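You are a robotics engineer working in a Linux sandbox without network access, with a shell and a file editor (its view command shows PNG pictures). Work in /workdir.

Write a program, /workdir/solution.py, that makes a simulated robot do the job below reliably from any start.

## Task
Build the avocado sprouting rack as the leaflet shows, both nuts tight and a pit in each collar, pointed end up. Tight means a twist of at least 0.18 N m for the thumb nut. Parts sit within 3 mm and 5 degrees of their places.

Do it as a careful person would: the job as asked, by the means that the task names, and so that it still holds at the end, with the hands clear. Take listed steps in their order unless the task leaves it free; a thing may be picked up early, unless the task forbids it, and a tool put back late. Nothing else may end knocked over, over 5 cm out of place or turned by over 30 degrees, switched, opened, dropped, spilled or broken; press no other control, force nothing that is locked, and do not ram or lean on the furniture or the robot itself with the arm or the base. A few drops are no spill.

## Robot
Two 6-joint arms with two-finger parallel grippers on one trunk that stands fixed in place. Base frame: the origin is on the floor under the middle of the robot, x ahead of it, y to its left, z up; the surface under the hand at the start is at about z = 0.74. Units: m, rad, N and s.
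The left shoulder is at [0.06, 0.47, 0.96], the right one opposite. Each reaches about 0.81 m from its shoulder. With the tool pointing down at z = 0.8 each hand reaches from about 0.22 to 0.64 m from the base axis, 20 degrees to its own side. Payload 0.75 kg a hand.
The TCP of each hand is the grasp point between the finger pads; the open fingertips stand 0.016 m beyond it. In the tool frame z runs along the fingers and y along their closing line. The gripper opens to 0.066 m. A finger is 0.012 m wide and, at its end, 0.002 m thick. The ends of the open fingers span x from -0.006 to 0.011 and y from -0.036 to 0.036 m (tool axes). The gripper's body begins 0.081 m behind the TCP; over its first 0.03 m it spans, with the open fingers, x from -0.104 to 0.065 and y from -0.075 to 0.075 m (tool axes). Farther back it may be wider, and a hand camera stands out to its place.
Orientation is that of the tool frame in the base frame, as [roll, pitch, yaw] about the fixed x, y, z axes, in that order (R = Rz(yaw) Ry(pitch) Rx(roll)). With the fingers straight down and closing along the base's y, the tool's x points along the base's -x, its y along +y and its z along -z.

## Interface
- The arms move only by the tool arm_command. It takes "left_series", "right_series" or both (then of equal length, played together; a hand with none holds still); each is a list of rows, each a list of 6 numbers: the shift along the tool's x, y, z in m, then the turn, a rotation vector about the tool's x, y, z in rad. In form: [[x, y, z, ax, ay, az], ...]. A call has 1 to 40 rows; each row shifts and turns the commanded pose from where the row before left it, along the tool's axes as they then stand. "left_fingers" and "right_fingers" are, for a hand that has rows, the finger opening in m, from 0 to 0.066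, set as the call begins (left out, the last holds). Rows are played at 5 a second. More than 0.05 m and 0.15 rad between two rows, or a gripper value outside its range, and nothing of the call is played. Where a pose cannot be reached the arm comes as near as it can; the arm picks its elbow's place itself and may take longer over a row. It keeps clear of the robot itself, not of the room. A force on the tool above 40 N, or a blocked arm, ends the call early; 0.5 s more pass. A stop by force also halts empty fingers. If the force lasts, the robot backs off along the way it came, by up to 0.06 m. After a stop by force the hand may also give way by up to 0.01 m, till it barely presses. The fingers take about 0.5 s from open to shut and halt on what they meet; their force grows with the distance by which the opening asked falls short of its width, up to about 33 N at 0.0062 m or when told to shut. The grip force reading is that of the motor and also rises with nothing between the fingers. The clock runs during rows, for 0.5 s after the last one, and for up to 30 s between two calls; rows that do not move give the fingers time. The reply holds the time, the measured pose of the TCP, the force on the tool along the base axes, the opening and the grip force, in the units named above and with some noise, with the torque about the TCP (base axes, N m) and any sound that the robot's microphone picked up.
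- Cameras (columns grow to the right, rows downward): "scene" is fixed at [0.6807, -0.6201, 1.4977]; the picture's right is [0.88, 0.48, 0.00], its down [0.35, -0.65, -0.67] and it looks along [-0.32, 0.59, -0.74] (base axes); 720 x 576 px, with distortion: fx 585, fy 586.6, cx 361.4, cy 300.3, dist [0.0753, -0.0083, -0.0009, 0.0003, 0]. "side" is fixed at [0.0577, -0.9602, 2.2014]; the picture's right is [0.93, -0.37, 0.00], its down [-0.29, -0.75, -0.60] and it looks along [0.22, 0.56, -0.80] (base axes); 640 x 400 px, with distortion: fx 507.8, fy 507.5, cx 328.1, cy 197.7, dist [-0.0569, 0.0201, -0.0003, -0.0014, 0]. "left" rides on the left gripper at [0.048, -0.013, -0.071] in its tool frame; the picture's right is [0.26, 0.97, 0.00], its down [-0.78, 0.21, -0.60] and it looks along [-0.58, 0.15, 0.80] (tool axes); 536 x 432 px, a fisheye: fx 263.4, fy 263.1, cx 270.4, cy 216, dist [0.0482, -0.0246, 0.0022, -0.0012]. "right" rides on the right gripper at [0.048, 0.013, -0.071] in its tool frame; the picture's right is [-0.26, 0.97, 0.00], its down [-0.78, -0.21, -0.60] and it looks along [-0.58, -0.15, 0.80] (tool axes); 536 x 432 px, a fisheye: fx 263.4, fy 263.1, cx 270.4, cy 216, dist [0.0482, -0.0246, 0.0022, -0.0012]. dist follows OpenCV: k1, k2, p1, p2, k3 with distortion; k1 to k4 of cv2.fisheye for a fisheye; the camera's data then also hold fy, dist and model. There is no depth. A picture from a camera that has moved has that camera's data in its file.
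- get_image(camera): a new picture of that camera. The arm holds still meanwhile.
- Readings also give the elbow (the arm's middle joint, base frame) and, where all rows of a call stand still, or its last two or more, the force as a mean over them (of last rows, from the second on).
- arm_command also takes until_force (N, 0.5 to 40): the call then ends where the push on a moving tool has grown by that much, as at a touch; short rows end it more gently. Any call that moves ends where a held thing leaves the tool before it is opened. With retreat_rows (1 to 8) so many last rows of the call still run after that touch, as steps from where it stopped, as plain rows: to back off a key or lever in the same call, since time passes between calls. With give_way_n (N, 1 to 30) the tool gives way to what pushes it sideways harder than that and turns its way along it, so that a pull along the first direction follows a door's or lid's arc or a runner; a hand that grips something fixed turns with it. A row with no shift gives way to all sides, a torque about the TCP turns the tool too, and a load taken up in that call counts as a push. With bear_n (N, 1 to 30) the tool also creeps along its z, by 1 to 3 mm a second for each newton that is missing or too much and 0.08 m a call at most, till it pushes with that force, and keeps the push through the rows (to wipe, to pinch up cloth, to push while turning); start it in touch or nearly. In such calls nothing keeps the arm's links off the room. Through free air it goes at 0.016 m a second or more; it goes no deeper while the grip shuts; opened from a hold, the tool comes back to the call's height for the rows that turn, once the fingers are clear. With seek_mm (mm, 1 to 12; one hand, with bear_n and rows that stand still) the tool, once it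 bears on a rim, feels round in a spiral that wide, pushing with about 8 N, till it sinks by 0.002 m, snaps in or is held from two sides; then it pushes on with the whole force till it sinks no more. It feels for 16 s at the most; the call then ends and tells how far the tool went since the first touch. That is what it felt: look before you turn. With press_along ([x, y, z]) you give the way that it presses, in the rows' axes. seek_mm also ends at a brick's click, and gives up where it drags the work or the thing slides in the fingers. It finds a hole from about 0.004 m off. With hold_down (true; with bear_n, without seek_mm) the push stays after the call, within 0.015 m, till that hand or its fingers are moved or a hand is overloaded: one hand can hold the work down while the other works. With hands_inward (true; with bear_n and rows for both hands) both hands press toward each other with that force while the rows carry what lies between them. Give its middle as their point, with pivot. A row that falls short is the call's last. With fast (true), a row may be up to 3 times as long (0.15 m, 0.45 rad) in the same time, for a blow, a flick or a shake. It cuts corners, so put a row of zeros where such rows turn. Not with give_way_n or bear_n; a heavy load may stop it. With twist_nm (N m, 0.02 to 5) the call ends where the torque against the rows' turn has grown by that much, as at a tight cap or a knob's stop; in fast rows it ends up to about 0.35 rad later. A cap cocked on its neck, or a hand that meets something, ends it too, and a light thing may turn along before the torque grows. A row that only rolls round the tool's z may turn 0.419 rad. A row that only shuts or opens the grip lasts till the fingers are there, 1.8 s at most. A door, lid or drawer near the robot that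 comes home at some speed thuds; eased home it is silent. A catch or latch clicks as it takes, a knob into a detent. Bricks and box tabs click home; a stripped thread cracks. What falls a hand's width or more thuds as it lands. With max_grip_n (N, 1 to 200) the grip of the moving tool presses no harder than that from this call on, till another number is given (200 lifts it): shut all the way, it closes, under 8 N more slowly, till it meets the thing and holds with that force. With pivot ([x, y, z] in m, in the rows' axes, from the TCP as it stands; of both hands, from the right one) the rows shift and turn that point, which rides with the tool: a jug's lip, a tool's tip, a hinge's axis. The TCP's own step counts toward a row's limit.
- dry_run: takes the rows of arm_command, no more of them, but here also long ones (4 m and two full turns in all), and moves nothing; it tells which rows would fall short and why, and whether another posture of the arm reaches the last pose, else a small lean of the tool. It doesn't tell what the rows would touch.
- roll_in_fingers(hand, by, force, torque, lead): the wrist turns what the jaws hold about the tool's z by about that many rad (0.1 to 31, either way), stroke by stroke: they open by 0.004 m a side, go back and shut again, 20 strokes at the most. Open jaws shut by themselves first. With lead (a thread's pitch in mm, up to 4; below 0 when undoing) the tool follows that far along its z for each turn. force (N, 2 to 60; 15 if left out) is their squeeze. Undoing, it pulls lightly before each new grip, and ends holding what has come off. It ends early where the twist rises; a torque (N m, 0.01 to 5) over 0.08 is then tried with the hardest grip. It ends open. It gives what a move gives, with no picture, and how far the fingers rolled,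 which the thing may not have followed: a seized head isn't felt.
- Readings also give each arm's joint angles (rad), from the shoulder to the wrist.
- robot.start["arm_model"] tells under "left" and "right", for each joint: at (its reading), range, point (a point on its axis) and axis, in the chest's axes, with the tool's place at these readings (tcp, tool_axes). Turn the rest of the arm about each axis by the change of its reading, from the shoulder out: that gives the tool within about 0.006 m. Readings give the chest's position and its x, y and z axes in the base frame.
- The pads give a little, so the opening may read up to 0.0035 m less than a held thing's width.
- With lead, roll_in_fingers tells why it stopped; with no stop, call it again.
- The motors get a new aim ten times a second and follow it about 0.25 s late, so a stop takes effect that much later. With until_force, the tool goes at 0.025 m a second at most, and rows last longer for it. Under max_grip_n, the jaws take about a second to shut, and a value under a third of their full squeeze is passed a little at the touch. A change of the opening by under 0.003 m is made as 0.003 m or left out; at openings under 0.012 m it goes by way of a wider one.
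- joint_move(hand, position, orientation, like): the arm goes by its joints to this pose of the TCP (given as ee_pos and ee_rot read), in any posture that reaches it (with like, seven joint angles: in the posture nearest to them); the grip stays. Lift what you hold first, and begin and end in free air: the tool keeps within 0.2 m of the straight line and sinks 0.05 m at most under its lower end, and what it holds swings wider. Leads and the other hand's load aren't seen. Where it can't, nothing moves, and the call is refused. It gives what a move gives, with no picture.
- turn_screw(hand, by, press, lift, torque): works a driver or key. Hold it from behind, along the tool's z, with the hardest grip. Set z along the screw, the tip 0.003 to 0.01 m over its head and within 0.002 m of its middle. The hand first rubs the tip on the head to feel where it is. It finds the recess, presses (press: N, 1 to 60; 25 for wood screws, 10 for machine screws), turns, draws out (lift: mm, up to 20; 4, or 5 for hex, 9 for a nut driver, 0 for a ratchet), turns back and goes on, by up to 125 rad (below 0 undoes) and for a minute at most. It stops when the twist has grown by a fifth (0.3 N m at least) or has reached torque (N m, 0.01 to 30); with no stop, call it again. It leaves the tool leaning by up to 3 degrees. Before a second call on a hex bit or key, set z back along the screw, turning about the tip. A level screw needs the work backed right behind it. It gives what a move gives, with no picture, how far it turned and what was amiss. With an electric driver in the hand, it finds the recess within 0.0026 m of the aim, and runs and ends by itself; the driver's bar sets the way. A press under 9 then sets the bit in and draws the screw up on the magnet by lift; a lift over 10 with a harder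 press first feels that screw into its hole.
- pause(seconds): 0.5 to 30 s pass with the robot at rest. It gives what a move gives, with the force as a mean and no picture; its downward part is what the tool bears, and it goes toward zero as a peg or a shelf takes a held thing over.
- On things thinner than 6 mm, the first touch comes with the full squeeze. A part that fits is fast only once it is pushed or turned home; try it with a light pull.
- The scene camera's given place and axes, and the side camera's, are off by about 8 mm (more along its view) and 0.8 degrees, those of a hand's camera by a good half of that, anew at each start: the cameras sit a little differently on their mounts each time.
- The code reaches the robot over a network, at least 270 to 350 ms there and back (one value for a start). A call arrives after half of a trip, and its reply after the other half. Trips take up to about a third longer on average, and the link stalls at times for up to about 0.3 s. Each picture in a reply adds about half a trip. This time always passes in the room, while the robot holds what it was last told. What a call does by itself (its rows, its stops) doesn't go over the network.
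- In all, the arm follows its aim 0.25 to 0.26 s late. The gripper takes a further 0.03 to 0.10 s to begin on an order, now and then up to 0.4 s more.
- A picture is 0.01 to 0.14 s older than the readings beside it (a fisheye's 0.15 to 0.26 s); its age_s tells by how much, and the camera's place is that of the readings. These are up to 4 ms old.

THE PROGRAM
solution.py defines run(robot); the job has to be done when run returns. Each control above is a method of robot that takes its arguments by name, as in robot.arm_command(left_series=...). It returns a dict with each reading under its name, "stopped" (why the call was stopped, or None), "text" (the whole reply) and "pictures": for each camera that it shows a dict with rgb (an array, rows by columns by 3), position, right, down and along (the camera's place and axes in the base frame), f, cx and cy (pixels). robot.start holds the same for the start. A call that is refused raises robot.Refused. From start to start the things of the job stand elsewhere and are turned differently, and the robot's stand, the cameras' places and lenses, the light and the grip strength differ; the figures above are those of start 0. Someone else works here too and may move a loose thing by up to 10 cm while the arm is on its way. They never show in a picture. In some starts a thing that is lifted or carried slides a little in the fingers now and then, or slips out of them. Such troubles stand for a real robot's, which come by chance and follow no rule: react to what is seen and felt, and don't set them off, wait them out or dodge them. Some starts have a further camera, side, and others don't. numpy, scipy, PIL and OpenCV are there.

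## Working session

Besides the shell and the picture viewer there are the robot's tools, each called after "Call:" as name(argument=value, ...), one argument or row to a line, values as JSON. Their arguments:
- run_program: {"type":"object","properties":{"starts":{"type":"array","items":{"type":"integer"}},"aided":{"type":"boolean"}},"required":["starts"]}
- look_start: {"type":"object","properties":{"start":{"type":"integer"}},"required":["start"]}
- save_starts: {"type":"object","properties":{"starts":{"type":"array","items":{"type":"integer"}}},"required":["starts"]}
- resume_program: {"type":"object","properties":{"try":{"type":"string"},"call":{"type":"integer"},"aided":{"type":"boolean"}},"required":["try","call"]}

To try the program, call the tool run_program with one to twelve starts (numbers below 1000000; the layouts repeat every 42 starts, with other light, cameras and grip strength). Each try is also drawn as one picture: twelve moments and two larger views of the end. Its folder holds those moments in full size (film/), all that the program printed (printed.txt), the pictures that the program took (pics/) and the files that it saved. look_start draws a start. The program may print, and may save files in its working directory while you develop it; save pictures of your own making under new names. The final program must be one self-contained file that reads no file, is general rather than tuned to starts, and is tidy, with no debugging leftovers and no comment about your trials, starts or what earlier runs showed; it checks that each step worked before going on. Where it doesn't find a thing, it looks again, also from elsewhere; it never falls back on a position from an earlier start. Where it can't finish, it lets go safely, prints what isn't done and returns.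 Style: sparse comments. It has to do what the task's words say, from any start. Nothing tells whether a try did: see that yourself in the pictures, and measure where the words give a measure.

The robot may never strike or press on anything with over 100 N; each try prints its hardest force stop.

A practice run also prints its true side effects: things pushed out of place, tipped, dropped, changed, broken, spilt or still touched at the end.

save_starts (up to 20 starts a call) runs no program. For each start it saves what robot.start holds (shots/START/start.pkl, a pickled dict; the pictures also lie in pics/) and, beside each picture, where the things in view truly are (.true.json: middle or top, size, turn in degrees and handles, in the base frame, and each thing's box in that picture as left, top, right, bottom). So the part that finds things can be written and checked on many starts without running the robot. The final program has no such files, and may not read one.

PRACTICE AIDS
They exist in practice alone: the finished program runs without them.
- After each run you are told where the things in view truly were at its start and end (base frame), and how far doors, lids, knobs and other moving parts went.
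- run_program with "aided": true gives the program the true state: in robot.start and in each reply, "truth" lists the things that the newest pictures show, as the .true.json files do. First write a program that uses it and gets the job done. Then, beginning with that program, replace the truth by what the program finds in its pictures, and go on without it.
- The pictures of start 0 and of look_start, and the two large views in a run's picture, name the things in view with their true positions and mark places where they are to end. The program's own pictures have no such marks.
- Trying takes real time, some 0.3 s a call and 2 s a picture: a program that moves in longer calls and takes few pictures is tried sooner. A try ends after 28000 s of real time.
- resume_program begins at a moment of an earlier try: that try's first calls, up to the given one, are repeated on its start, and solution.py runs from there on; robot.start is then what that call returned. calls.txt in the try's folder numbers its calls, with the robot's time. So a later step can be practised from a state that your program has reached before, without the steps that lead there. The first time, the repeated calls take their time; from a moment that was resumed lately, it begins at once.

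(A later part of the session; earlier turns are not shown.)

```bash
cd /workdir; wc -l src/*.py dev/*.py
```

```text
   168 src/a_geom.py
    43 src/b_errors.py
   147 src/c_arm.py
   111 src/d_view.py
   150 src/e_slam.py
   121 src/f_shapes.py
    21 src/f_shapez.py
   104 src/g_fit.py
   129 src/h_find.py
   137 src/i_scene.py
   177 src/j_plan.py
   347 src/k_job.py
     8 dev/build.py
    12 dev/c2.py
    11 dev/cache.py
    34 dev/colstat.py
    16 dev/d1.py
    25 dev/d2.py
    17 dev/d3.py
    17 dev/d4.py
    55 dev/fake.py
    11 dev/fingerfit.py
    41 dev/fingerfit2.py
    66 dev/hooks.py
    51 dev/kinfit.py
    20 dev/label.py
    42 dev/lib0.py
    10 dev/m1.py
    45 dev/measure.py
    26 dev/offl.py
     8 dev/ov.py
    15 dev/plot.py
    12 dev/rec.py
    19 dev/servoid.py
    38 dev/servoid2.py
    71 dev/sfm.py
  1723 dev/sol.py
    20 dev/t_common.py
    15 dev/t_id.py
     4 dev/t_job.py
    19 dev/t_show.py
     4 dev/t_survey.py
    19 dev/t_wrist.py
     8 dev/t_x.py
     7 dev/tn.py
    63 dev/util.py
    17 dev/x.py
  4224 total
```

```bash
cd /workdir; cat src/a_geom.py src/b_errors.py src/c_arm.py
```

```text
"""Builds the avocado sprouting rack: posts, rail, nuts, vases, collars, pits."""
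import collections
import contextlib
import copy
import functools
import itertools

import cv2
import numpy as np
from scipy.linalg import block_diag
from scipy.spatial import KDTree
from scipy.spatial.transform import Rotation

MM = 1e-3
DEG = np.pi / 180
TABLE = 0.74
UP = np.array([0.0, 0.0, 1.0])
SIDE = {"right": 1, "left": -1}
OTHER = {"right": "left", "left": "right"}
OPEN = 0.066


class Failed(Exception):
    """A step that did not work."""


class NoWay(Failed):
    """A pose that an arm cannot get to."""


class Twisted(Failed):
    """A turn that ended at the twist asked for."""


# ---------------------------------------------------------------- geometry

def norm(v):
    return np.linalg.norm(v, axis=-1)


def unit(v):
    return v / (norm(v)[..., None] + 1e-12)


def turn(v):
    return cv2.Rodrigues(np.asarray(v, float))[0]


def turn_of(R):
    return Rotation.from_matrix(R).as_rotvec()


def rot_y(a):
    c, s = np.cos(a), np.sin(a)
    return np.array([[c, 0, s], [0, 1, 0], [-s, 0, c]])


def rot_z(a):
    c, s = np.cos(a), np.sin(a)
    return np.array([[c, -s, 0], [s, c, 0], [0, 0, 1]])


def wrap(a, period=2 * np.pi):
    return (a + period / 2) % period - period / 2


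class Pose:
    def __init__(self, p=(0, 0, 0), R=np.eye(3)):
        self.p, self.R = np.array(p, float), np.array(R, float)

    def __matmul__(self, other):
        if isinstance(other, Pose):
            return Pose(self.p + self.R @ other.p, self.R @ other.R)
        return np.asarray(other) @ self.R.T + self.p

    @property
    def inv(self):
        return Pose(-self.p @ self.R, self.R.T)

    @property
    def yaw(self):
        return np.arctan2(self.R[1, 0], self.R[0, 0])

    @property
    def lean(self):
        return np.arccos(np.clip(self.R[2, 2], -1, 1))

    def shifted(self, d):
        return Pose(self.p + d, self.R)

    def plus(self, x):
        return Pose(self.p + x[:3], turn(x[3:]) @ self.R)

    def minus(self, other):
        return np.r_[self.p - other.p, turn_of(self.R @ other.R.T)]


def upright(p, yaw=0.0):
    return Pose(p, rot_z(yaw))


def tool_pose(p, heading, tilt=0.0):
    """Fingers down, leaning by tilt towards the heading in which the hand camera looks."""
    return Pose(p, rot_z(heading) @ rot_y(np.pi - tilt))


# ---------------------------------------------------------------- kinematics

UPPER_ARM = np.array([0.06, 0.0, 0.3])
FOREARM = 0.3
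HAND = 0.1997
Q_LOW = np.array([-2.9, -1.6, 0.4, -1.9, 0.16, -2.85])
Q_HIGH = np.array([2.9, 1.18, 2.9, 1.9, 2.0, 2.85])


def shoulder(hand):
    return np.array([0.06, -0.47 * SIDE[hand], 0.96])


def chain(hand, q):
    """Tool pose, and a point on and the direction of each joint's axis."""
    R0 = rot_z(q[0])
    R1 = R0 @ rot_y(q[1])
    R2 = R1 @ rot_y(q[2])
    R3 = R2 @ rot_z(q[3])
    R4 = R3 @ rot_y(q[4])
    s = shoulder(hand)
    e = s + R1 @ UPPER_ARM
    w = e + R2[:, 2] * FOREARM
    axes = np.array([UP, R1[:, 1], R2[:, 1], R3[:, 2], R4[:, 1], R4[:, 2]])
    return Pose(w + R4[:, 2] * HAND, R4 @ rot_z(q[5])), np.array([s, s, e, w, w, w]), axes


def forward(hand, q):
    return chain(hand, q)[0]


def inverse(hand, pose, near=None):
    """Joint angles with the elbow up, or None out of reach."""
    w = pose.p - pose.R[:, 2] * HAND - shoulder(hand)
    a, d = norm(UPPER_ARM), norm(w)
    cos = (d * d - a * a - FOREARM ** 2) / (2 * a * FOREARM)
    if abs(cos) >= 1:
        return None
    bend, offset = np.arccos(cos), np.arctan2(UPPER_ARM[0], UPPER_ARM[2])
    q0 = np.arctan2(w[1], w[0])
    q1 = np.arctan2(norm(w[:2]), w[2]) - np.arctan2(FOREARM * np.sin(bend), a + FOREARM * cos) - offset
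    q2 = bend + offset
    M = (rot_z(q0) @ rot_y(q1 + q2)).T @ pose.R
    q = np.array([q0, q1, q2, np.arctan2(M[1, 2], M[0, 2]), np.arccos(np.clip(M[2, 2], -1, 1)),
                  np.arctan2(M[2, 1], -M[2, 0])])
    if near is not None:
        flipped = q * [1, 1, 1, 1, -1, 1] + [0, 0, 0, np.pi, 0, np.pi]
        q = min((near + wrap(c - near) for c in (q, flipped)), key=lambda c: norm(c - near))
    return q


def weight_torque(hand, q):
    tool, points, axes = chain(hand, q)
    masses = ((1, 0.8, 0.3 * points[1] + 0.7 * points[2]), (2, 0.75, 0.4 * points[2] + 0.6 * points[3]),
              (5, 0.8, points[3] + tool.R @ [-0.01, 0, 0.085]))
    torque = np.zeros(6)
    for link, mass, centre in masses:
        arm = centre - points
        torque += (np.arange(6) <= link) * 9.81 * mass * (axes[:, 1] * arm[:, 0] - axes[:, 0] * arm[:, 1])
    return torque


class ArmErrors:
    """Joint offsets, bending under weight and the camera's seat: what separates reading and truth."""

    SPREAD = np.r_[[0.025, 0.012, 0.012, 0.06, 0.04, 0.04], [1e-4, 0.001, 0.002, 0.01, 0.01, 1e-4],
                   [0.005] * 3, [0.007] * 3]

    def __init__(self, hand, start):
        self.hand, self.x = hand, np.zeros(len(self.SPREAD))
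        self.expected, self.spread = self.x.copy(), self.SPREAD.copy()
        self.nominal_mount = tool_reading(start, hand).inv @ camera_reading(start["pictures"][hand])

    def bend(self, q):
        return self.x[:6] + self.x[6:12] * weight_torque(self.hand, q)

    def tool(self, q):
        return forward(self.hand, q + self.bend(q))

    def joints(self, pose, near):
        q = inverse(self.hand, pose, near)
        return None if q is None else q - self.bend(q)

    @property
    def mount(self):
        return self.nominal_mount.plus(self.x[12:18])

    def camera(self, q):
        return self.tool(q) @ self.mount

    def camera_slopes(self, q):
        tool, points, axes = chain(self.hand, q + self.bend(q))
        joints = np.vstack([np.cross(axes, tool @ self.mount.p - points).T, axes.T])
        return np.hstack([joints, joints * weight_torque(self.hand, q), np.kron(np.eye(2), tool.R)])


def tool_reading(reply, hand):
    return Pose(reply[f"{hand}_ee_pos"], Rotation.from_euler("xyz", reply[f"{hand}_ee_rot"]).as_matrix())


def camera_reading(picture):
    axes = np.array([picture["right"], picture["down"], picture["along"]]).T
    return Pose(picture["position"], Rotation.from_matrix(axes).as_matrix())


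# ---------------------------------------------------------------- motion

TIP = np.array([3.4, 0, 15.7]) * MM
FRICTION = np.array([3.5, 9.0, 7.0, 1.0, 0.5, 2.5]) * 1e-3
SAG = np.array([0.0, 2.6, 2.6, 8.0, 8.0, 0.0]) * 1e-3


class Arm:
    """One arm, commanded in true poses; what its motors read is mapped through the calibration."""

    def __init__(self, rig, hand):
        self.rig, self.hand = rig, hand
        self.errors = ArmErrors(hand, rig.last)
        self.order = self.q - self.sag(self.q)
        self.held = self.hold = self.white = None

    def reading(self, name):
        return self.rig.last[f"{self.hand}_{name}"]

    @property
    def q(self):
        a, s = self.reading("joint angles"), SIDE[self.hand]
        rough = np.array([s * a[0], a[1], a[3], s * a[4], a[5], s * a[6]])
        q = inverse(self.hand, tool_reading(self.rig.last, self.hand), rough)
        return rough if q is None else q

    @property
    def pose(self):
        return self.errors.tool(self.q)

    @property
    def width(self):
        return self.reading("grip_width")

    @property
    def lead(self):
        """How far the motors' aim lies ahead of the joints: taken up by friction, or pressing."""
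        return self.order - self.q + self.sag(self.q)

    @property
    def body(self):
        return Thing("hand", gripper(round(self.width / MM)), self.pose)

    @property
    def limbs(self):
        return [self.body, forearm(self.hand, self.q)]

    def bulk(self):
        """Points on the hand and on what it holds, in the tool frame, and the room that each needs."""
        hand = self.body.shape
        load = self.hold.inv @ self.held.shape.hull if self.held else np.zeros((0, 3))
        return np.vstack([hand.points, load]), np.r_[hand.room, np.zeros(len(load))]

    def sag(self, q):
        return SAG * weight_torque(self.hand, q)

    def joints(self, pose, near=None):
        q = self.errors.joints(pose, self.q if near is None else near)
        if q is None:
            raise Failed(f"out of the {self.hand} arm's reach")
        return q

    def send(self, orders, fingers=None, **options):
        rows, longest = [], np.array([0.036, 0.125]) * (3 if options.get("fast") else 1)
        for a, b in zip([self.order, *orders], orders):
            n = 1 + int(max(norm(forward(self.hand, b).minus(forward(self.hand, a)).reshape(2, 3)) / longest))
            poses = [forward(self.hand, a + (b - a) * i / n) for i in range(n + 1)]
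            rows += [[float(v) for v in np.r_[s.p, turn_of(s.R)]] for s in (c.inv @ d for c, d in zip(poses, poses[1:]))]
        if fingers is not None:
            options[f"{self.hand}_fingers"] = float(np.clip(fingers, 0, OPEN))
        self.order = orders[-1]
        for first in range(0, len(rows), 40):
            reply = self.rig.call("arm_command", **{f"{self.hand}_series": rows[first:first + 40]}, **options)
            if reply["stopped"]:
                self.order = self.q - self.sag(self.q)
                stop = Twisted if "torque grew" in reply["stopped"] else Failed
                raise stop(f"the {self.hand} arm {reply['stopped']}")

    def follow(self, path, free=True, **options):
        """Runs through joint angles, leading each joint by its friction."""
        q, lead, orders = self.q, np.clip(self.lead, -FRICTION, FRICTION), []
        for ahead in path:
            lead = np.clip(lead + 8 * (ahead - q), -FRICTION, FRICTION)
            q = ahead
            orders.append(q + lead - self.sag(q))
        self.send(orders + orders[-1:], **options)
        if free:
            self.rest()

    def rest(self):
        """In free air no more than friction can hold a joint back."""
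        self.order = self.order - self.lead + np.clip(self.lead, -1.3 * FRICTION - 0.003, 1.3 * FRICTION + 0.003)

    def trace(self, poses, **options):
        self.follow(list(itertools.accumulate(poses, lambda q, pose: self.joints(pose, q), initial=self.q))[1:], **options)

    def move(self, goal, step=0.02, **options):
        start, change = self.pose, goal.minus(self.pose)
        n = 1 + int(max(norm(change[:3]) / step, norm(change[3:]) / (4 * step)))
        self.trace([start.plus(change * i / n) for i in range(1, n + 1)], **options)

    def rise(self, height, step=0.02, **options):
        self.move(within_reach(self.hand, self.pose.shifted(UP * height)), step, **options)

    def settle(self, goal, tolerance, points=TIP[None], tries=8):
        """Creeps up on a pose close by, till points of the tool are level with it within the tolerance."""
        lead = np.clip(self.lead, -FRICTION, FRICTION)
        for _ in range(tries):
            if norm((goal @ points - self.pose @ points) * [1, 1, 0.35]).max() < tolerance:
                break
            error = self.joints(goal) - self.q
            wanted = np.where(abs(error) > 1.5e-3, np.sign(error) * FRICTION, lead)
            self.send([self.order + 0.7 * error + 0.8 * (wanted - lead)] * 2)
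            lead = wanted
        say('      settled', _, ((self.pose @ points - goal @ points) / MM).round(1).ravel())  # dev

    def relax(self):
        """Stops pressing, without moving."""
        self.send([self.q - self.sag(self.q) + np.clip(self.lead, -FRICTION, FRICTION) * 0.3] * 2)

    def fingers(self, width, rows=3, **options):
        self.send([self.order] * rows, fingers=width, **options)


class Rig:
    """The robot and its latest readings."""

    def __init__(self, robot):
        self.robot, self.last = robot, robot.start
        self.arms = {hand: Arm(self, hand) for hand in SIDE}

    def call(self, name, **arguments):
        try:
            reply = getattr(self.robot, name)(**arguments)
        except self.robot.Refused as refusal:
            raise Failed(f"{name} was refused: {refusal}") from None
        if "left_ee_pos" in reply:
            self.last = reply
            for arm in self.arms.values():
                if arm.held:
                    arm.held.pose = arm.pose @ arm.hold.inv
        return reply

    def picture(self, camera):
        return self.call("get_image", camera=camera)["pictures"][camera]
```

```bash
cd /workdir; cat src/d_view.py src/e_slam.py src/f_shapes.py src/f_shapez.py
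```

```text
# ---------------------------------------------------------------- pictures

# Sections of a finger in the tool frame: z, x from, x to, and y from, y to beyond half the opening.
FINGER = np.array([[15.7, -1.5, 8.3, -0.2, 2], [0, -7, 11.3, 1.4, 8.5], [-15, -12.5, 14.3, 2.9, 15],
                   [-27, -18, 16.5, 4.1, 20], [-38, -28, 24.5, 5.3, 25], [-48, -28, 24, 6.3, 28],
                   [-73, -23, 19, 7, 30]]) * MM
FINGER_EDGES = np.array([[[-1.5, -0.17, 15.7], [-19.8, 4.96, -34.3]], [[0, -0.17, 15.7], [6.7, -0.17, 15.7]],
                         [[8.24, 1.93, 15.7], [14.25, 15, -14.3]]]) * MM


def finger_corners(width):
    """Corners of both fingers' sections: (finger, section, corner, xyz)."""
    one = FINGER[:, [[1, 3, 0], [1, 4, 0], [2, 4, 0], [2, 3, 0]]] + [0, width / 2, 0]
    return np.array([one, one * [1, -1, 1]])


class View:
    """A hand camera's picture with its lens and its pose."""

    def __init__(self, picture, arm):
        self.rgb = np.ascontiguousarray(picture["rgb"], np.float32)
        self.focal = np.array([picture["f"], picture["fy"]])
        self.middle = np.array([picture["cx"], picture["cy"]])
        self.dist = picture["dist"]
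        self.hand, self.width, self.white = arm.hand, arm.width, arm.white
        q = inverse(arm.hand, camera_reading(picture) @ arm.errors.nominal_mount.inv, arm.q)
        self.q = arm.q if q is None else q
        self.pose = arm.errors.camera(self.q)
        self.blocked = arm.rig.arms[OTHER[arm.hand]].body
        self.mask(arm.errors.mount)

    def stretch(self, angle):
        k, a2 = self.dist, angle * angle
        return 1 + a2 * (k[0] + a2 * (k[1] + a2 * (k[2] + a2 * k[3])))

    def pixels(self, local):
        r = np.hypot(local[..., 0], local[..., 1]) + 1e-12
        angle = np.arctan2(r, local[..., 2])
        return self.middle + self.focal * local[..., :2] * (angle * self.stretch(np.minimum(angle, 1.4)) / r)[..., None]

    def project(self, points):
        return self.pixels((points - self.pose.p) @ self.pose.R)

    def rays(self, pixels):
        xy = (pixels - self.middle) / self.focal
        r = angle = norm(xy) + 1e-12
        for _ in range(6):
            angle = r / self.stretch(angle)
        return np.concatenate([xy * (np.sin(angle) / r)[..., None], np.cos(angle)[..., None]], -1)

    def mask(self, mount, margin=3):
        """Marks the pixels that show neither the fingers nor the lens's dark corners."""
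        free = np.zeros(self.rgb.shape[:2], np.uint8)
        cv2.circle(free, np.int32(self.middle), int(1.09 * self.focal[0]), 1, -1)
        corners = finger_corners(self.width)
        rings = np.concatenate([corners, (corners + np.roll(corners, 1, 2)) / 2], 2)
        for finger in self.pixels(mount.inv @ rings):
            for pair in zip(finger, finger[1:]):
                cv2.fillConvexPoly(free, cv2.convexHull(np.int32(np.concatenate(pair) + 0.5)), 0)
        free[-25:] = 0
        self.free = cv2.erode(free, np.ones((2 * margin + 1,) * 2, np.uint8), borderValue=0)

    def shows(self, pixels):
        at = np.clip(pixels + 0.5, 0, np.array(self.free.shape[::-1]) - 1).astype(int)
        return self.free[at[..., 1], at[..., 0]] > 0

    def colours(self, pixels):
        flat = np.float32(pixels).reshape(-1, 2)
        rows = np.resize(flat, (len(flat) // 256 + 1, 256, 2))
        colours = cv2.remap(self.rgb, rows, None, cv2.INTER_LINEAR).reshape(-1, 3)
        return colours[:len(flat)].reshape(*pixels.shape[:-1], 3)


class Edges:
    """The contrast across the picture of a model's edges, up to some pixels to either side."""

    def __init__(self, view, points, tangents, reach):
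        self.view, self.points, self.reach = view, points, reach
        self.at = view.project(points)
        moved = (view.project(points[:, None] + 1e-5 * np.eye(3)) - self.at[:, None]) / 1e-5
        along = unit(np.einsum("nij,ni->nj", moved, tangents))
        self.across = along[:, ::-1] * [1, -1]
        self.slopes = np.einsum("nij,nj->ni", moved, self.across)
        line = self.at[:, None] + np.arange(-reach - 2, reach + 3)[:, None] * self.across[:, None]
        strip = view.colours(line[:, :, None] + np.array([-1.5, 0, 1.5])[:, None] * along[:, None, None]).mean(2)
        self.contrast = norm(strip[:, 2:] - strip[:, :-2]) / (norm(strip).mean(1, keepdims=True) + 40)

    def by_pose(self, origin):
        return np.hstack([self.slopes, np.cross(self.points - origin, self.slopes)])

    def nearest(self):
        """Offset in pixels and strength, from 0 to 1, of the likeliest edge for each point."""
        before, here, after = self.contrast[:, :-2], self.contrast[:, 1:-1], self.contrast[:, 2:]
        offsets = np.arange(-self.reach, self.reach + 1)
        strength = (here >= before) * (here > after) * here ** 2 / (here ** 2 + 0.06 ** 2)
        best = np.arange(len(here)), (strength * np.sqrt(here) * np.exp(-2 * (offsets / self.reach) ** 2)).argmax(1)
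        a, b, c = before[best], here[best], after[best]
        return offsets[best[1]] + np.clip((c - a) / (2 * (2 * b - a - c) + 1e-9), -0.5, 0.5), strength[best]


def finger_equations(view, mount, reach):
    """Normal equations in the camera's seat from the outlines of the open fingers."""
    view.pose = mount
    lines = np.concatenate([(FINGER_EDGES + [0, view.width / 2, 0]) * [1, s, 1] for s in (1, -1)])
    points = np.linspace(lines[:, 0], lines[:, 1], 14)[1:-1].reshape(-1, 3)
    edges = Edges(view, points, np.tile(lines[:, 1] - lines[:, 0], (12, 1)), reach)
    offset, strength = edges.nearest()
    J, weight = edges.by_pose(mount.p), strength / (0.35 ** 2 + (2 * offset / reach) ** 2)
    return J.T * weight @ J, J.T @ (weight * offset)


# ---------------------------------------------------------------- self-calibration

POSE_NOISE = np.array([0.3 * MM] * 3 + [0.08 * DEG] * 3)


def features(view):
    grey = (255 * (cv2.cvtColor(view.rgb, cv2.COLOR_RGB2GRAY) / 255) ** 0.7).astype(np.uint8)
    sift = cv2.SIFT_create(900, contrastThreshold=0.012, edgeThreshold=8, enable_precise_upscale=True)
    points, looks = sift.detectAndCompute(grey, cv2.erode(view.free, np.ones((25, 25), np.uint8)))
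    if not points:
        return np.zeros((0, 3)), np.zeros((0, 128), np.float32)
    return view.rays(np.array([p.pt for p in points])), np.sqrt(looks / (looks.sum(1, keepdims=True) + 1e-6))


def matches(a, b):
    if min(len(a), len(b)) < 10:
        return np.zeros((2, 0), int)
    distance = np.sqrt(np.maximum(2 - 2 * a @ b.T, 0))
    best, two = distance.argmin(1), np.partition(distance, 1, axis=1)
    good = np.flatnonzero((two[:, 0] < 0.8 * two[:, 1]) & (distance.argmin(0)[best] == np.arange(len(a))))
    return np.array([good, best[good]])


def sight_errors(R, p, rays, points):
    """Angles between rays and the points they should meet, with slopes by camera pose and by point."""
    side = unit(np.cross(rays, [0.0, 1.0, 0.0]))
    across = np.einsum("nij,nkj->nki", R, np.stack([side, np.cross(rays, side)], 1))
    offset = points - p
    by_point = across / norm(offset)[:, None, None]
    by_pose = np.concatenate([-by_point, np.cross(across, unit(offset)[:, None])], 2)
    return np.einsum("nki,ni->nk", by_point, offset), by_pose, by_point


class Calibration:
    """Finds both arms' errors, and landmarks in the room, from pictures taken all over the table."""

    def __init__(self, views, errors):
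        self.views, self.errors = views, errors
        self.noise = np.zeros((len(views), 6))
        self.fingers = {hand: self.blend([v for v in views if v.hand == hand]) for hand in SIDE}
        self.rays, self.looks = zip(*map(features, views))
        self.follow(self.align_pairs())
        self.adjust()
        for view in views:
            view.mask(errors[view.hand].mount)

    @staticmethod
    def blend(views):
        """A picture in which only the dark fingers stay sharp."""
        view = copy.copy(views[0])
        view.rgb = np.float32(np.percentile([v.rgb for v in views], 80, axis=0))
        return view

    def cameras(self):
        for view, noise in zip(self.views, self.noise):
            view.pose = self.errors[view.hand].camera(view.q).plus(noise)
        return np.array([v.pose.R for v in self.views]), np.array([v.pose.p for v in self.views])

    def update(self, normal, gradient, reach=0):
        """One Gauss-Newton step from normal equations in the camera poses; returns their change."""
        n, k = len(self.views), len(ArmErrors.SPREAD)
        slopes = np.hstack([np.zeros((6 * n, 2 * k)), np.eye(6 * n)])
        for i, view in enumerate(self.views):
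            first = k * list(SIDE).index(view.hand)
            slopes[6 * i:6 * i + 6, first:first + k] = self.errors[view.hand].camera_slopes(view.q)
        spread = np.concatenate([self.errors[h].spread for h in SIDE] + [np.tile(POSE_NOISE, n)])
        now = np.concatenate([self.errors[h].x - self.errors[h].expected for h in SIDE] + [self.noise.ravel()])
        normal, gradient = slopes.T @ normal @ slopes + np.diag(spread ** -2), slopes.T @ gradient + now / spread ** 2
        for i, hand in enumerate(SIDE if reach else ()):
            seat = slice(i * k + k - 6, i * k + k)
            more = finger_equations(self.fingers[hand], self.errors[hand].mount, reach)
            normal[seat, seat] += more[0]
            gradient[seat] += more[1]
        step = -spread * np.linalg.solve(normal * spread * spread[:, None], gradient * spread)
        for i, hand in enumerate(SIDE):
            self.errors[hand].x += step[i * k:i * k + k]
        self.noise += step[2 * k:].reshape(n, 6)
        return (slopes @ step).reshape(n, 6)

    def align_pairs(self):
        """Makes matched rays meet; returns the matches that do."""
        n = len(self.views)
        pairs = [(i, j, matches(self.looks[i], self.looks[j])) for i in range(n) for j in range(i)
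                 if 0.02 < norm(self.views[i].pose.p - self.views[j].pose.p) < 0.4]
        pairs = [pair for pair in pairs if pair[2].shape[1] >= 12]
        for scale in np.geomspace(0.05, 0.002, 9):
            R, p = self.cameras()
            normal, gradient, good = np.zeros((6 * n, 6 * n)), np.zeros(6 * n), []
            for i, j, (a, b) in pairs:
                u, v = self.rays[i][a] @ R[i].T, self.rays[j][b] @ R[j].T
                length, line = norm(p[j] - p[i]), unit(p[j] - p[i])
                error = np.cross(u, v) @ line
                shift = (np.cross(u, v) - error[:, None] * line) / length
                J = np.hstack([-shift, np.cross(u, np.cross(v, line)), shift, np.cross(v, np.cross(line, u))])
                weight = 0.3 / (scale ** 2 + error ** 2)
                at = np.r_[6 * i:6 * i + 6, 6 * j:6 * j + 6]
                normal[np.ix_(at, at)] += J.T * weight @ J
                gradient[at] += J.T @ (weight * error)
                good += [((i, x), (j, y)) for x, y in zip(a[abs(error) < scale * 1.5], b[abs(error) < scale * 1.5])]
            self.update(normal, gradient)
        return good

    def follow(self, good):
        """Joins matches into landmarks that at least three pictures show."""
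        groups = {}
        for a, b in good:
            first, second = groups.setdefault(a, {a}), groups.setdefault(b, {b})
            if first is not second and not {i for i, _ in first} & {i for i, _ in second}:
                first |= second
                groups.update(dict.fromkeys(second, first))
        R, p = self.cameras()
        points, seen = [], []
        for group in {id(g): g for g in groups.values() if len(g) >= 3}.values():
            views = [i for i, _ in group]
            rays = np.array([R[i] @ self.rays[i][k] for i, k in group])
            across = np.eye(3) - rays[:, :, None] * rays[:, None]
            if np.linalg.eigvalsh(across.sum(0))[0] > 0.02:
                point = np.linalg.solve(across.sum(0), np.einsum("nij,nj->i", across, p[views]))
                if norm(unit(point - p[views]) - rays).max() < 0.02:
                    seen += [(i, k, len(points)) for i, k in group]
                    points.append(point)
        if len(points) < 60:
            raise Failed("the hand cameras show too little to calibrate the arms")
        self.points, self.seen = np.array(points), np.array(seen)

    def adjust(self):
        view, _, point = self.seen.T
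        rays = np.array([self.rays[i][k] for i, k, _ in self.seen])
        n, m = len(self.views), len(self.points)
        for reach in (0, 0, 0, 20, 12, 6, 3, 3):
            R, p = self.cameras()
            error, by_pose, by_point = sight_errors(R[view], p[view], rays, self.points[point])
            weight = 1 / (0.0015 ** 2 + (error ** 2).sum(1))
            J = np.concatenate([by_pose, by_point, error[..., None]], 2)
            blocks = np.einsum("n,nki,nkj->nij", weight, J, J)
            own, shared, mixed = np.zeros((n, 10, 10)), np.zeros((m, 10, 10)), np.zeros((m, n, 6, 3))
            np.add.at(own, view, blocks)
            np.add.at(shared, point, blocks)
            mixed[point, view] = blocks[:, :6, 6:9]
            mixed = mixed.reshape(m, 6 * n, 3)
            loose = np.linalg.inv(shared[:, 6:9, 6:9] + np.eye(3))
            carried = mixed @ loose
            normal = block_diag(*own[:, :6, :6]) - np.tensordot(carried, mixed, ([0, 2], [0, 2]))
            gradient = own[:, :6, 9].ravel() - np.einsum("mik,mk->i", carried, shared[:, 6:9, 9])
            change = self.update(normal, gradient, reach).ravel()
            self.points -= np.einsum("mij,mj->mi", loose, shared[:, 6:9, 9] + change @ mixed)
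        self.cameras()
        self.error, self.loose = norm(error), loose


# ---------------------------------------------------------------- shapes

class Sweep:
    """A solid or a hole whose section, round, square or a board's, grows by a margin that changes with height."""

    def __init__(self, section, profile, x=0.0, hole=False):
        self.section, self.x, self.hole = section, x * MM, hole
        self.margin, self.z = np.array(profile, float).T * MM
        self.board = None if isinstance(section, str) else np.array(section, float) * MM

    def ring(self):
        if self.board is not None:
            half = np.vstack([self.board[::-1], self.board * [-1, 1]])
            points = np.vstack([half, -half])
            a = unit(np.roll(points, -1, 0) - points)[:, ::-1] * [1, -1]
            b = np.roll(a, 1, 0)
            return points, (a + b) / (1 + (a * b).sum(1))[:, None]
        if self.section == "square":
            return np.zeros((4, 2)), np.array([[1.0, 1], [-1, 1], [-1, -1], [1, -1]])
        a = np.linspace(0, 2 * np.pi, 48, endpoint=False)
        return np.zeros((48, 2)), np.c_[np.cos(a), np.sin(a)] * 1.001

    def edges(self):
        """Both ends of each edge and the normals of the faces that meet in it."""
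        points, outward = self.ring()
        flat = points + outward * self.margin[:, None, None] + [self.x, 0]
        corners = np.dstack([flat, np.broadcast_to(self.z[:, None], flat.shape[:2])])
        onward = np.roll(corners, -1, 1)
        faces = unit(np.cross(onward[:-1] - corners[1:], onward[1:] - corners[:-1])) * (-1 if self.hole else 1)
        cap = np.broadcast_to(UP, faces[:1].shape)
        capped = np.concatenate([-cap, faces, cap])
        rings = np.stack([corners, onward, capped[:-1], capped[1:]], 2)
        seams = np.stack([corners[:-1], corners[1:], faces, np.roll(faces, 1, 1)], 2)
        return np.concatenate([rings, seams]).reshape(-1, 4, 3)

    def distance(self, points):
        x, y, z = abs(points[..., 0] - self.x), abs(points[..., 1]), points[..., 2]
        if self.board is not None:
            side = np.maximum(y - np.interp(x, *self.board.T), x - self.board[-1, 0])
        else:
            side = np.maximum(x, y) if self.section == "square" else np.hypot(x, y)
        side = side - np.interp(z, self.z, self.margin)
        ends = np.maximum(self.z[0] - z, z - self.z[-1])
        if self.hole:
            return np.maximum(side, ends - MM)
        return np.hypot(np.maximum(side, 0), np.maximum(ends, 0)) + np.minimum(np.maximum(side, ends), 0)


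class Shape:
    """A part, standing on z = 0, with points along all its edges."""

    def __init__(self, *sweeps, spacing=2 * MM):
        self.sweeps = sweeps
        edges = np.concatenate([s.edges() for s in sweeps])
        length = norm(edges[:, 1] - edges[:, 0])
        count = np.ceil(length / spacing).astype(int)
        a, b, *normals = np.repeat(edges, count, 0).transpose(1, 0, 2)
        share = np.concatenate([(np.arange(n) + 0.5) / n for n in count])
        self.points, self.tangents, self.normals = a + share[:, None] * (b - a), unit(b - a), np.array(normals)
        self.lengths = np.repeat(length / count, count)
        self.sharp = (self.normals[0] * self.normals[1]).sum(1) < np.cos(35 * DEG)
        self.box = np.array([self.points.min(0), self.points.max(0)])
        self.height = self.box[1, 2]
        self.hull = self.points[np.unique(self.points // (6 * MM), axis=0, return_index=True)[1]]
        inside = np.random.default_rng(0).uniform(*self.box, (3000, 3))
        self.inside = inside[self.distance(inside) < -MM][:100]

    def distance(self, points, holes=True):
        d = np.min([s.distance(points) for s in self.sweeps if not s.hole], 0)
        return np.max([d] + [-s.distance(points) for s in self.sweeps if s.hole and holes], 0)

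    def outline(self, eye):
        """Indices of the points on creases that face the eye and on the silhouette."""
        front = np.einsum("kni,ni->kn", self.normals, eye - self.points) > 0
        return np.flatnonzero((front[0] != front[1]) | (self.sharp & front[0]))

    def hides(self, points, eye):
        rays, enter, leave = crossing(self.box, points, eye)
        hidden = enter < leave
        steps = enter[hidden, None] + (leave - enter)[hidden, None] * np.linspace(0, 1, 20) ** 1.5
        hidden[hidden] = (self.distance(points[hidden, None] + steps[..., None] * rays[hidden, None]) < -0.25 * MM).any(1)
        return hidden


def crossing(box, points, eye):
    """The rays from points to the eye, and where they enter and leave a box."""
    rays = unit(eye - points)
    bounds = (box[:, None] - points) / (rays + 1e-12)
    return rays, np.maximum(bounds.min(0).max(1), 1.2 * MM), np.minimum(bounds.max(0).min(1), norm(eye - points))


class Gripper:
    """A gripper's bulk at an opening in mm: boxes, and points on them with the room that each needs."""

    BODY = np.array([[[-22, -77, -97], [30, 77, -73]], [[30, -32, -100], [66, 32, -69]], [[-104, -28, -138], [-60, 28, -94]],
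                     [[-60, -25, -133], [20, 25, -97]], [[-45, -45, -245], [45, 45, -132]]]) * MM

    def __init__(self, opening):
        corners = finger_corners(opening * MM)
        rings = np.linspace(corners[:, :-1], corners[:, 1:], 4, axis=2)
        slices = np.concatenate([rings[:, :, :-1], rings[:, :, 1:]], 3).reshape(-1, 8, 3)
        self.boxes = np.concatenate([self.BODY, np.stack([slices.min(1), slices.max(1)], 1)])
        self.box = np.array([self.boxes.min((0, 1)), self.boxes.max((0, 1))])
        points = [np.linspace(rings, np.roll(rings, 1, 3), 3, endpoint=False).reshape(-1, 3)]
        for low, high in self.BODY:
            inside = np.stack(np.meshgrid(*(np.linspace(a, b, 2 + int((b - a) / 0.016)) for a, b in zip(low, high))), -1)
            points.append(inside[((inside == low) | (inside == high)).any(-1)])
        self.points = np.concatenate(points)
        self.room = np.interp(self.points[:, 2], [-0.07, -0.02, 0.01], [7 * MM, 1.5 * MM, 0])

    def distance(self, points):
        beyond = np.maximum(self.boxes[:, 0] - points[:, None], points[:, None] - self.boxes[:, 1])
        return norm(np.maximum(beyond, 0)).min(1)

    def hides(self, points, eye):
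        return np.any([np.less(*crossing(box + [[-1.5 * MM], [1.5 * MM]], points, eye)[1:]) for box in self.boxes], 0)


gripper = functools.cache(Gripper)


SLOTS = np.array([-99, -33, 33, 99])
SOCKETS = np.array([-152, 152])

# In mm, as the cameras see them: chamfers are left out.
BASE = Shape(Sweep([(164, 39), (168.2, 37.9), (171.3, 34.8), (172.4, 30.6)], [(0, 0), (0, 20.7)]),
             *(Sweep("round", [(23.5, 18), (23.5, 20.7)], x, hole=True) for x in SLOTS),
             *(Sweep("square", [(7.5, 5.5), (7.5, 20.7)], x, hole=True) for x in SOCKETS))
RAIL = Shape(Sweep([(118, 29.9), (140, 14.9), (166, 14.9), (170, 10.8)], [(0, 0.5), (0, 10.6)]),
             *(Sweep("round", [(23, 0.5), (23, 10.6)], x, hole=True) for x in SLOTS),
             *(Sweep("round", [(3.3, 0.5), (3.3, 10.6)], x, hole=True) for x in SOCKETS))
POST = Shape(Sweep("square", [(6.8, 0.3), (6.8, 15), (9.8, 15), (9.8, 74.3)]), Sweep("round", [(2.5, 74.3), (2.5, 96)]))
LIMB = Shape(Sweep("round", [(40, 0), (40, 320)]), spacing=40 * MM)
HOLDER = Shape(Sweep([(60, 20), (60.1, 19.9)], [(0, -4), (0, 15)]))
NUT = Shape(Sweep("round", [(8.3, 0), (8.3, 7.2), (12.2, 7.2), (12.2, 19.7)]), Sweep("round", [(3.1, 0), (3.1, 19.7)], hole=True))
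VASE = Shape(Sweep("round", [(21.9, 0), (21.9, 109.7)]), Sweep("round", [(19.5, 5), (19.5, 109.7)], hole=True))
COLLAR = Shape(Sweep("round", [(17.4, 0), (17.4, 8.2), (27.5, 8.2), (27.5, 19.6)]),
               Sweep("round", [(12.7, 0), (12.7, 10), (21.2, 19.6)], hole=True))
PIT = Shape(Sweep("round", [(7, 0), (12.4, 2.5), (15.5, 7), (17.1, 12), (17.5, 18), (16.6, 25), (13.6, 32), (9.2, 38.5),
                            (4.8, 42.5), (1, 44.5)]))
```

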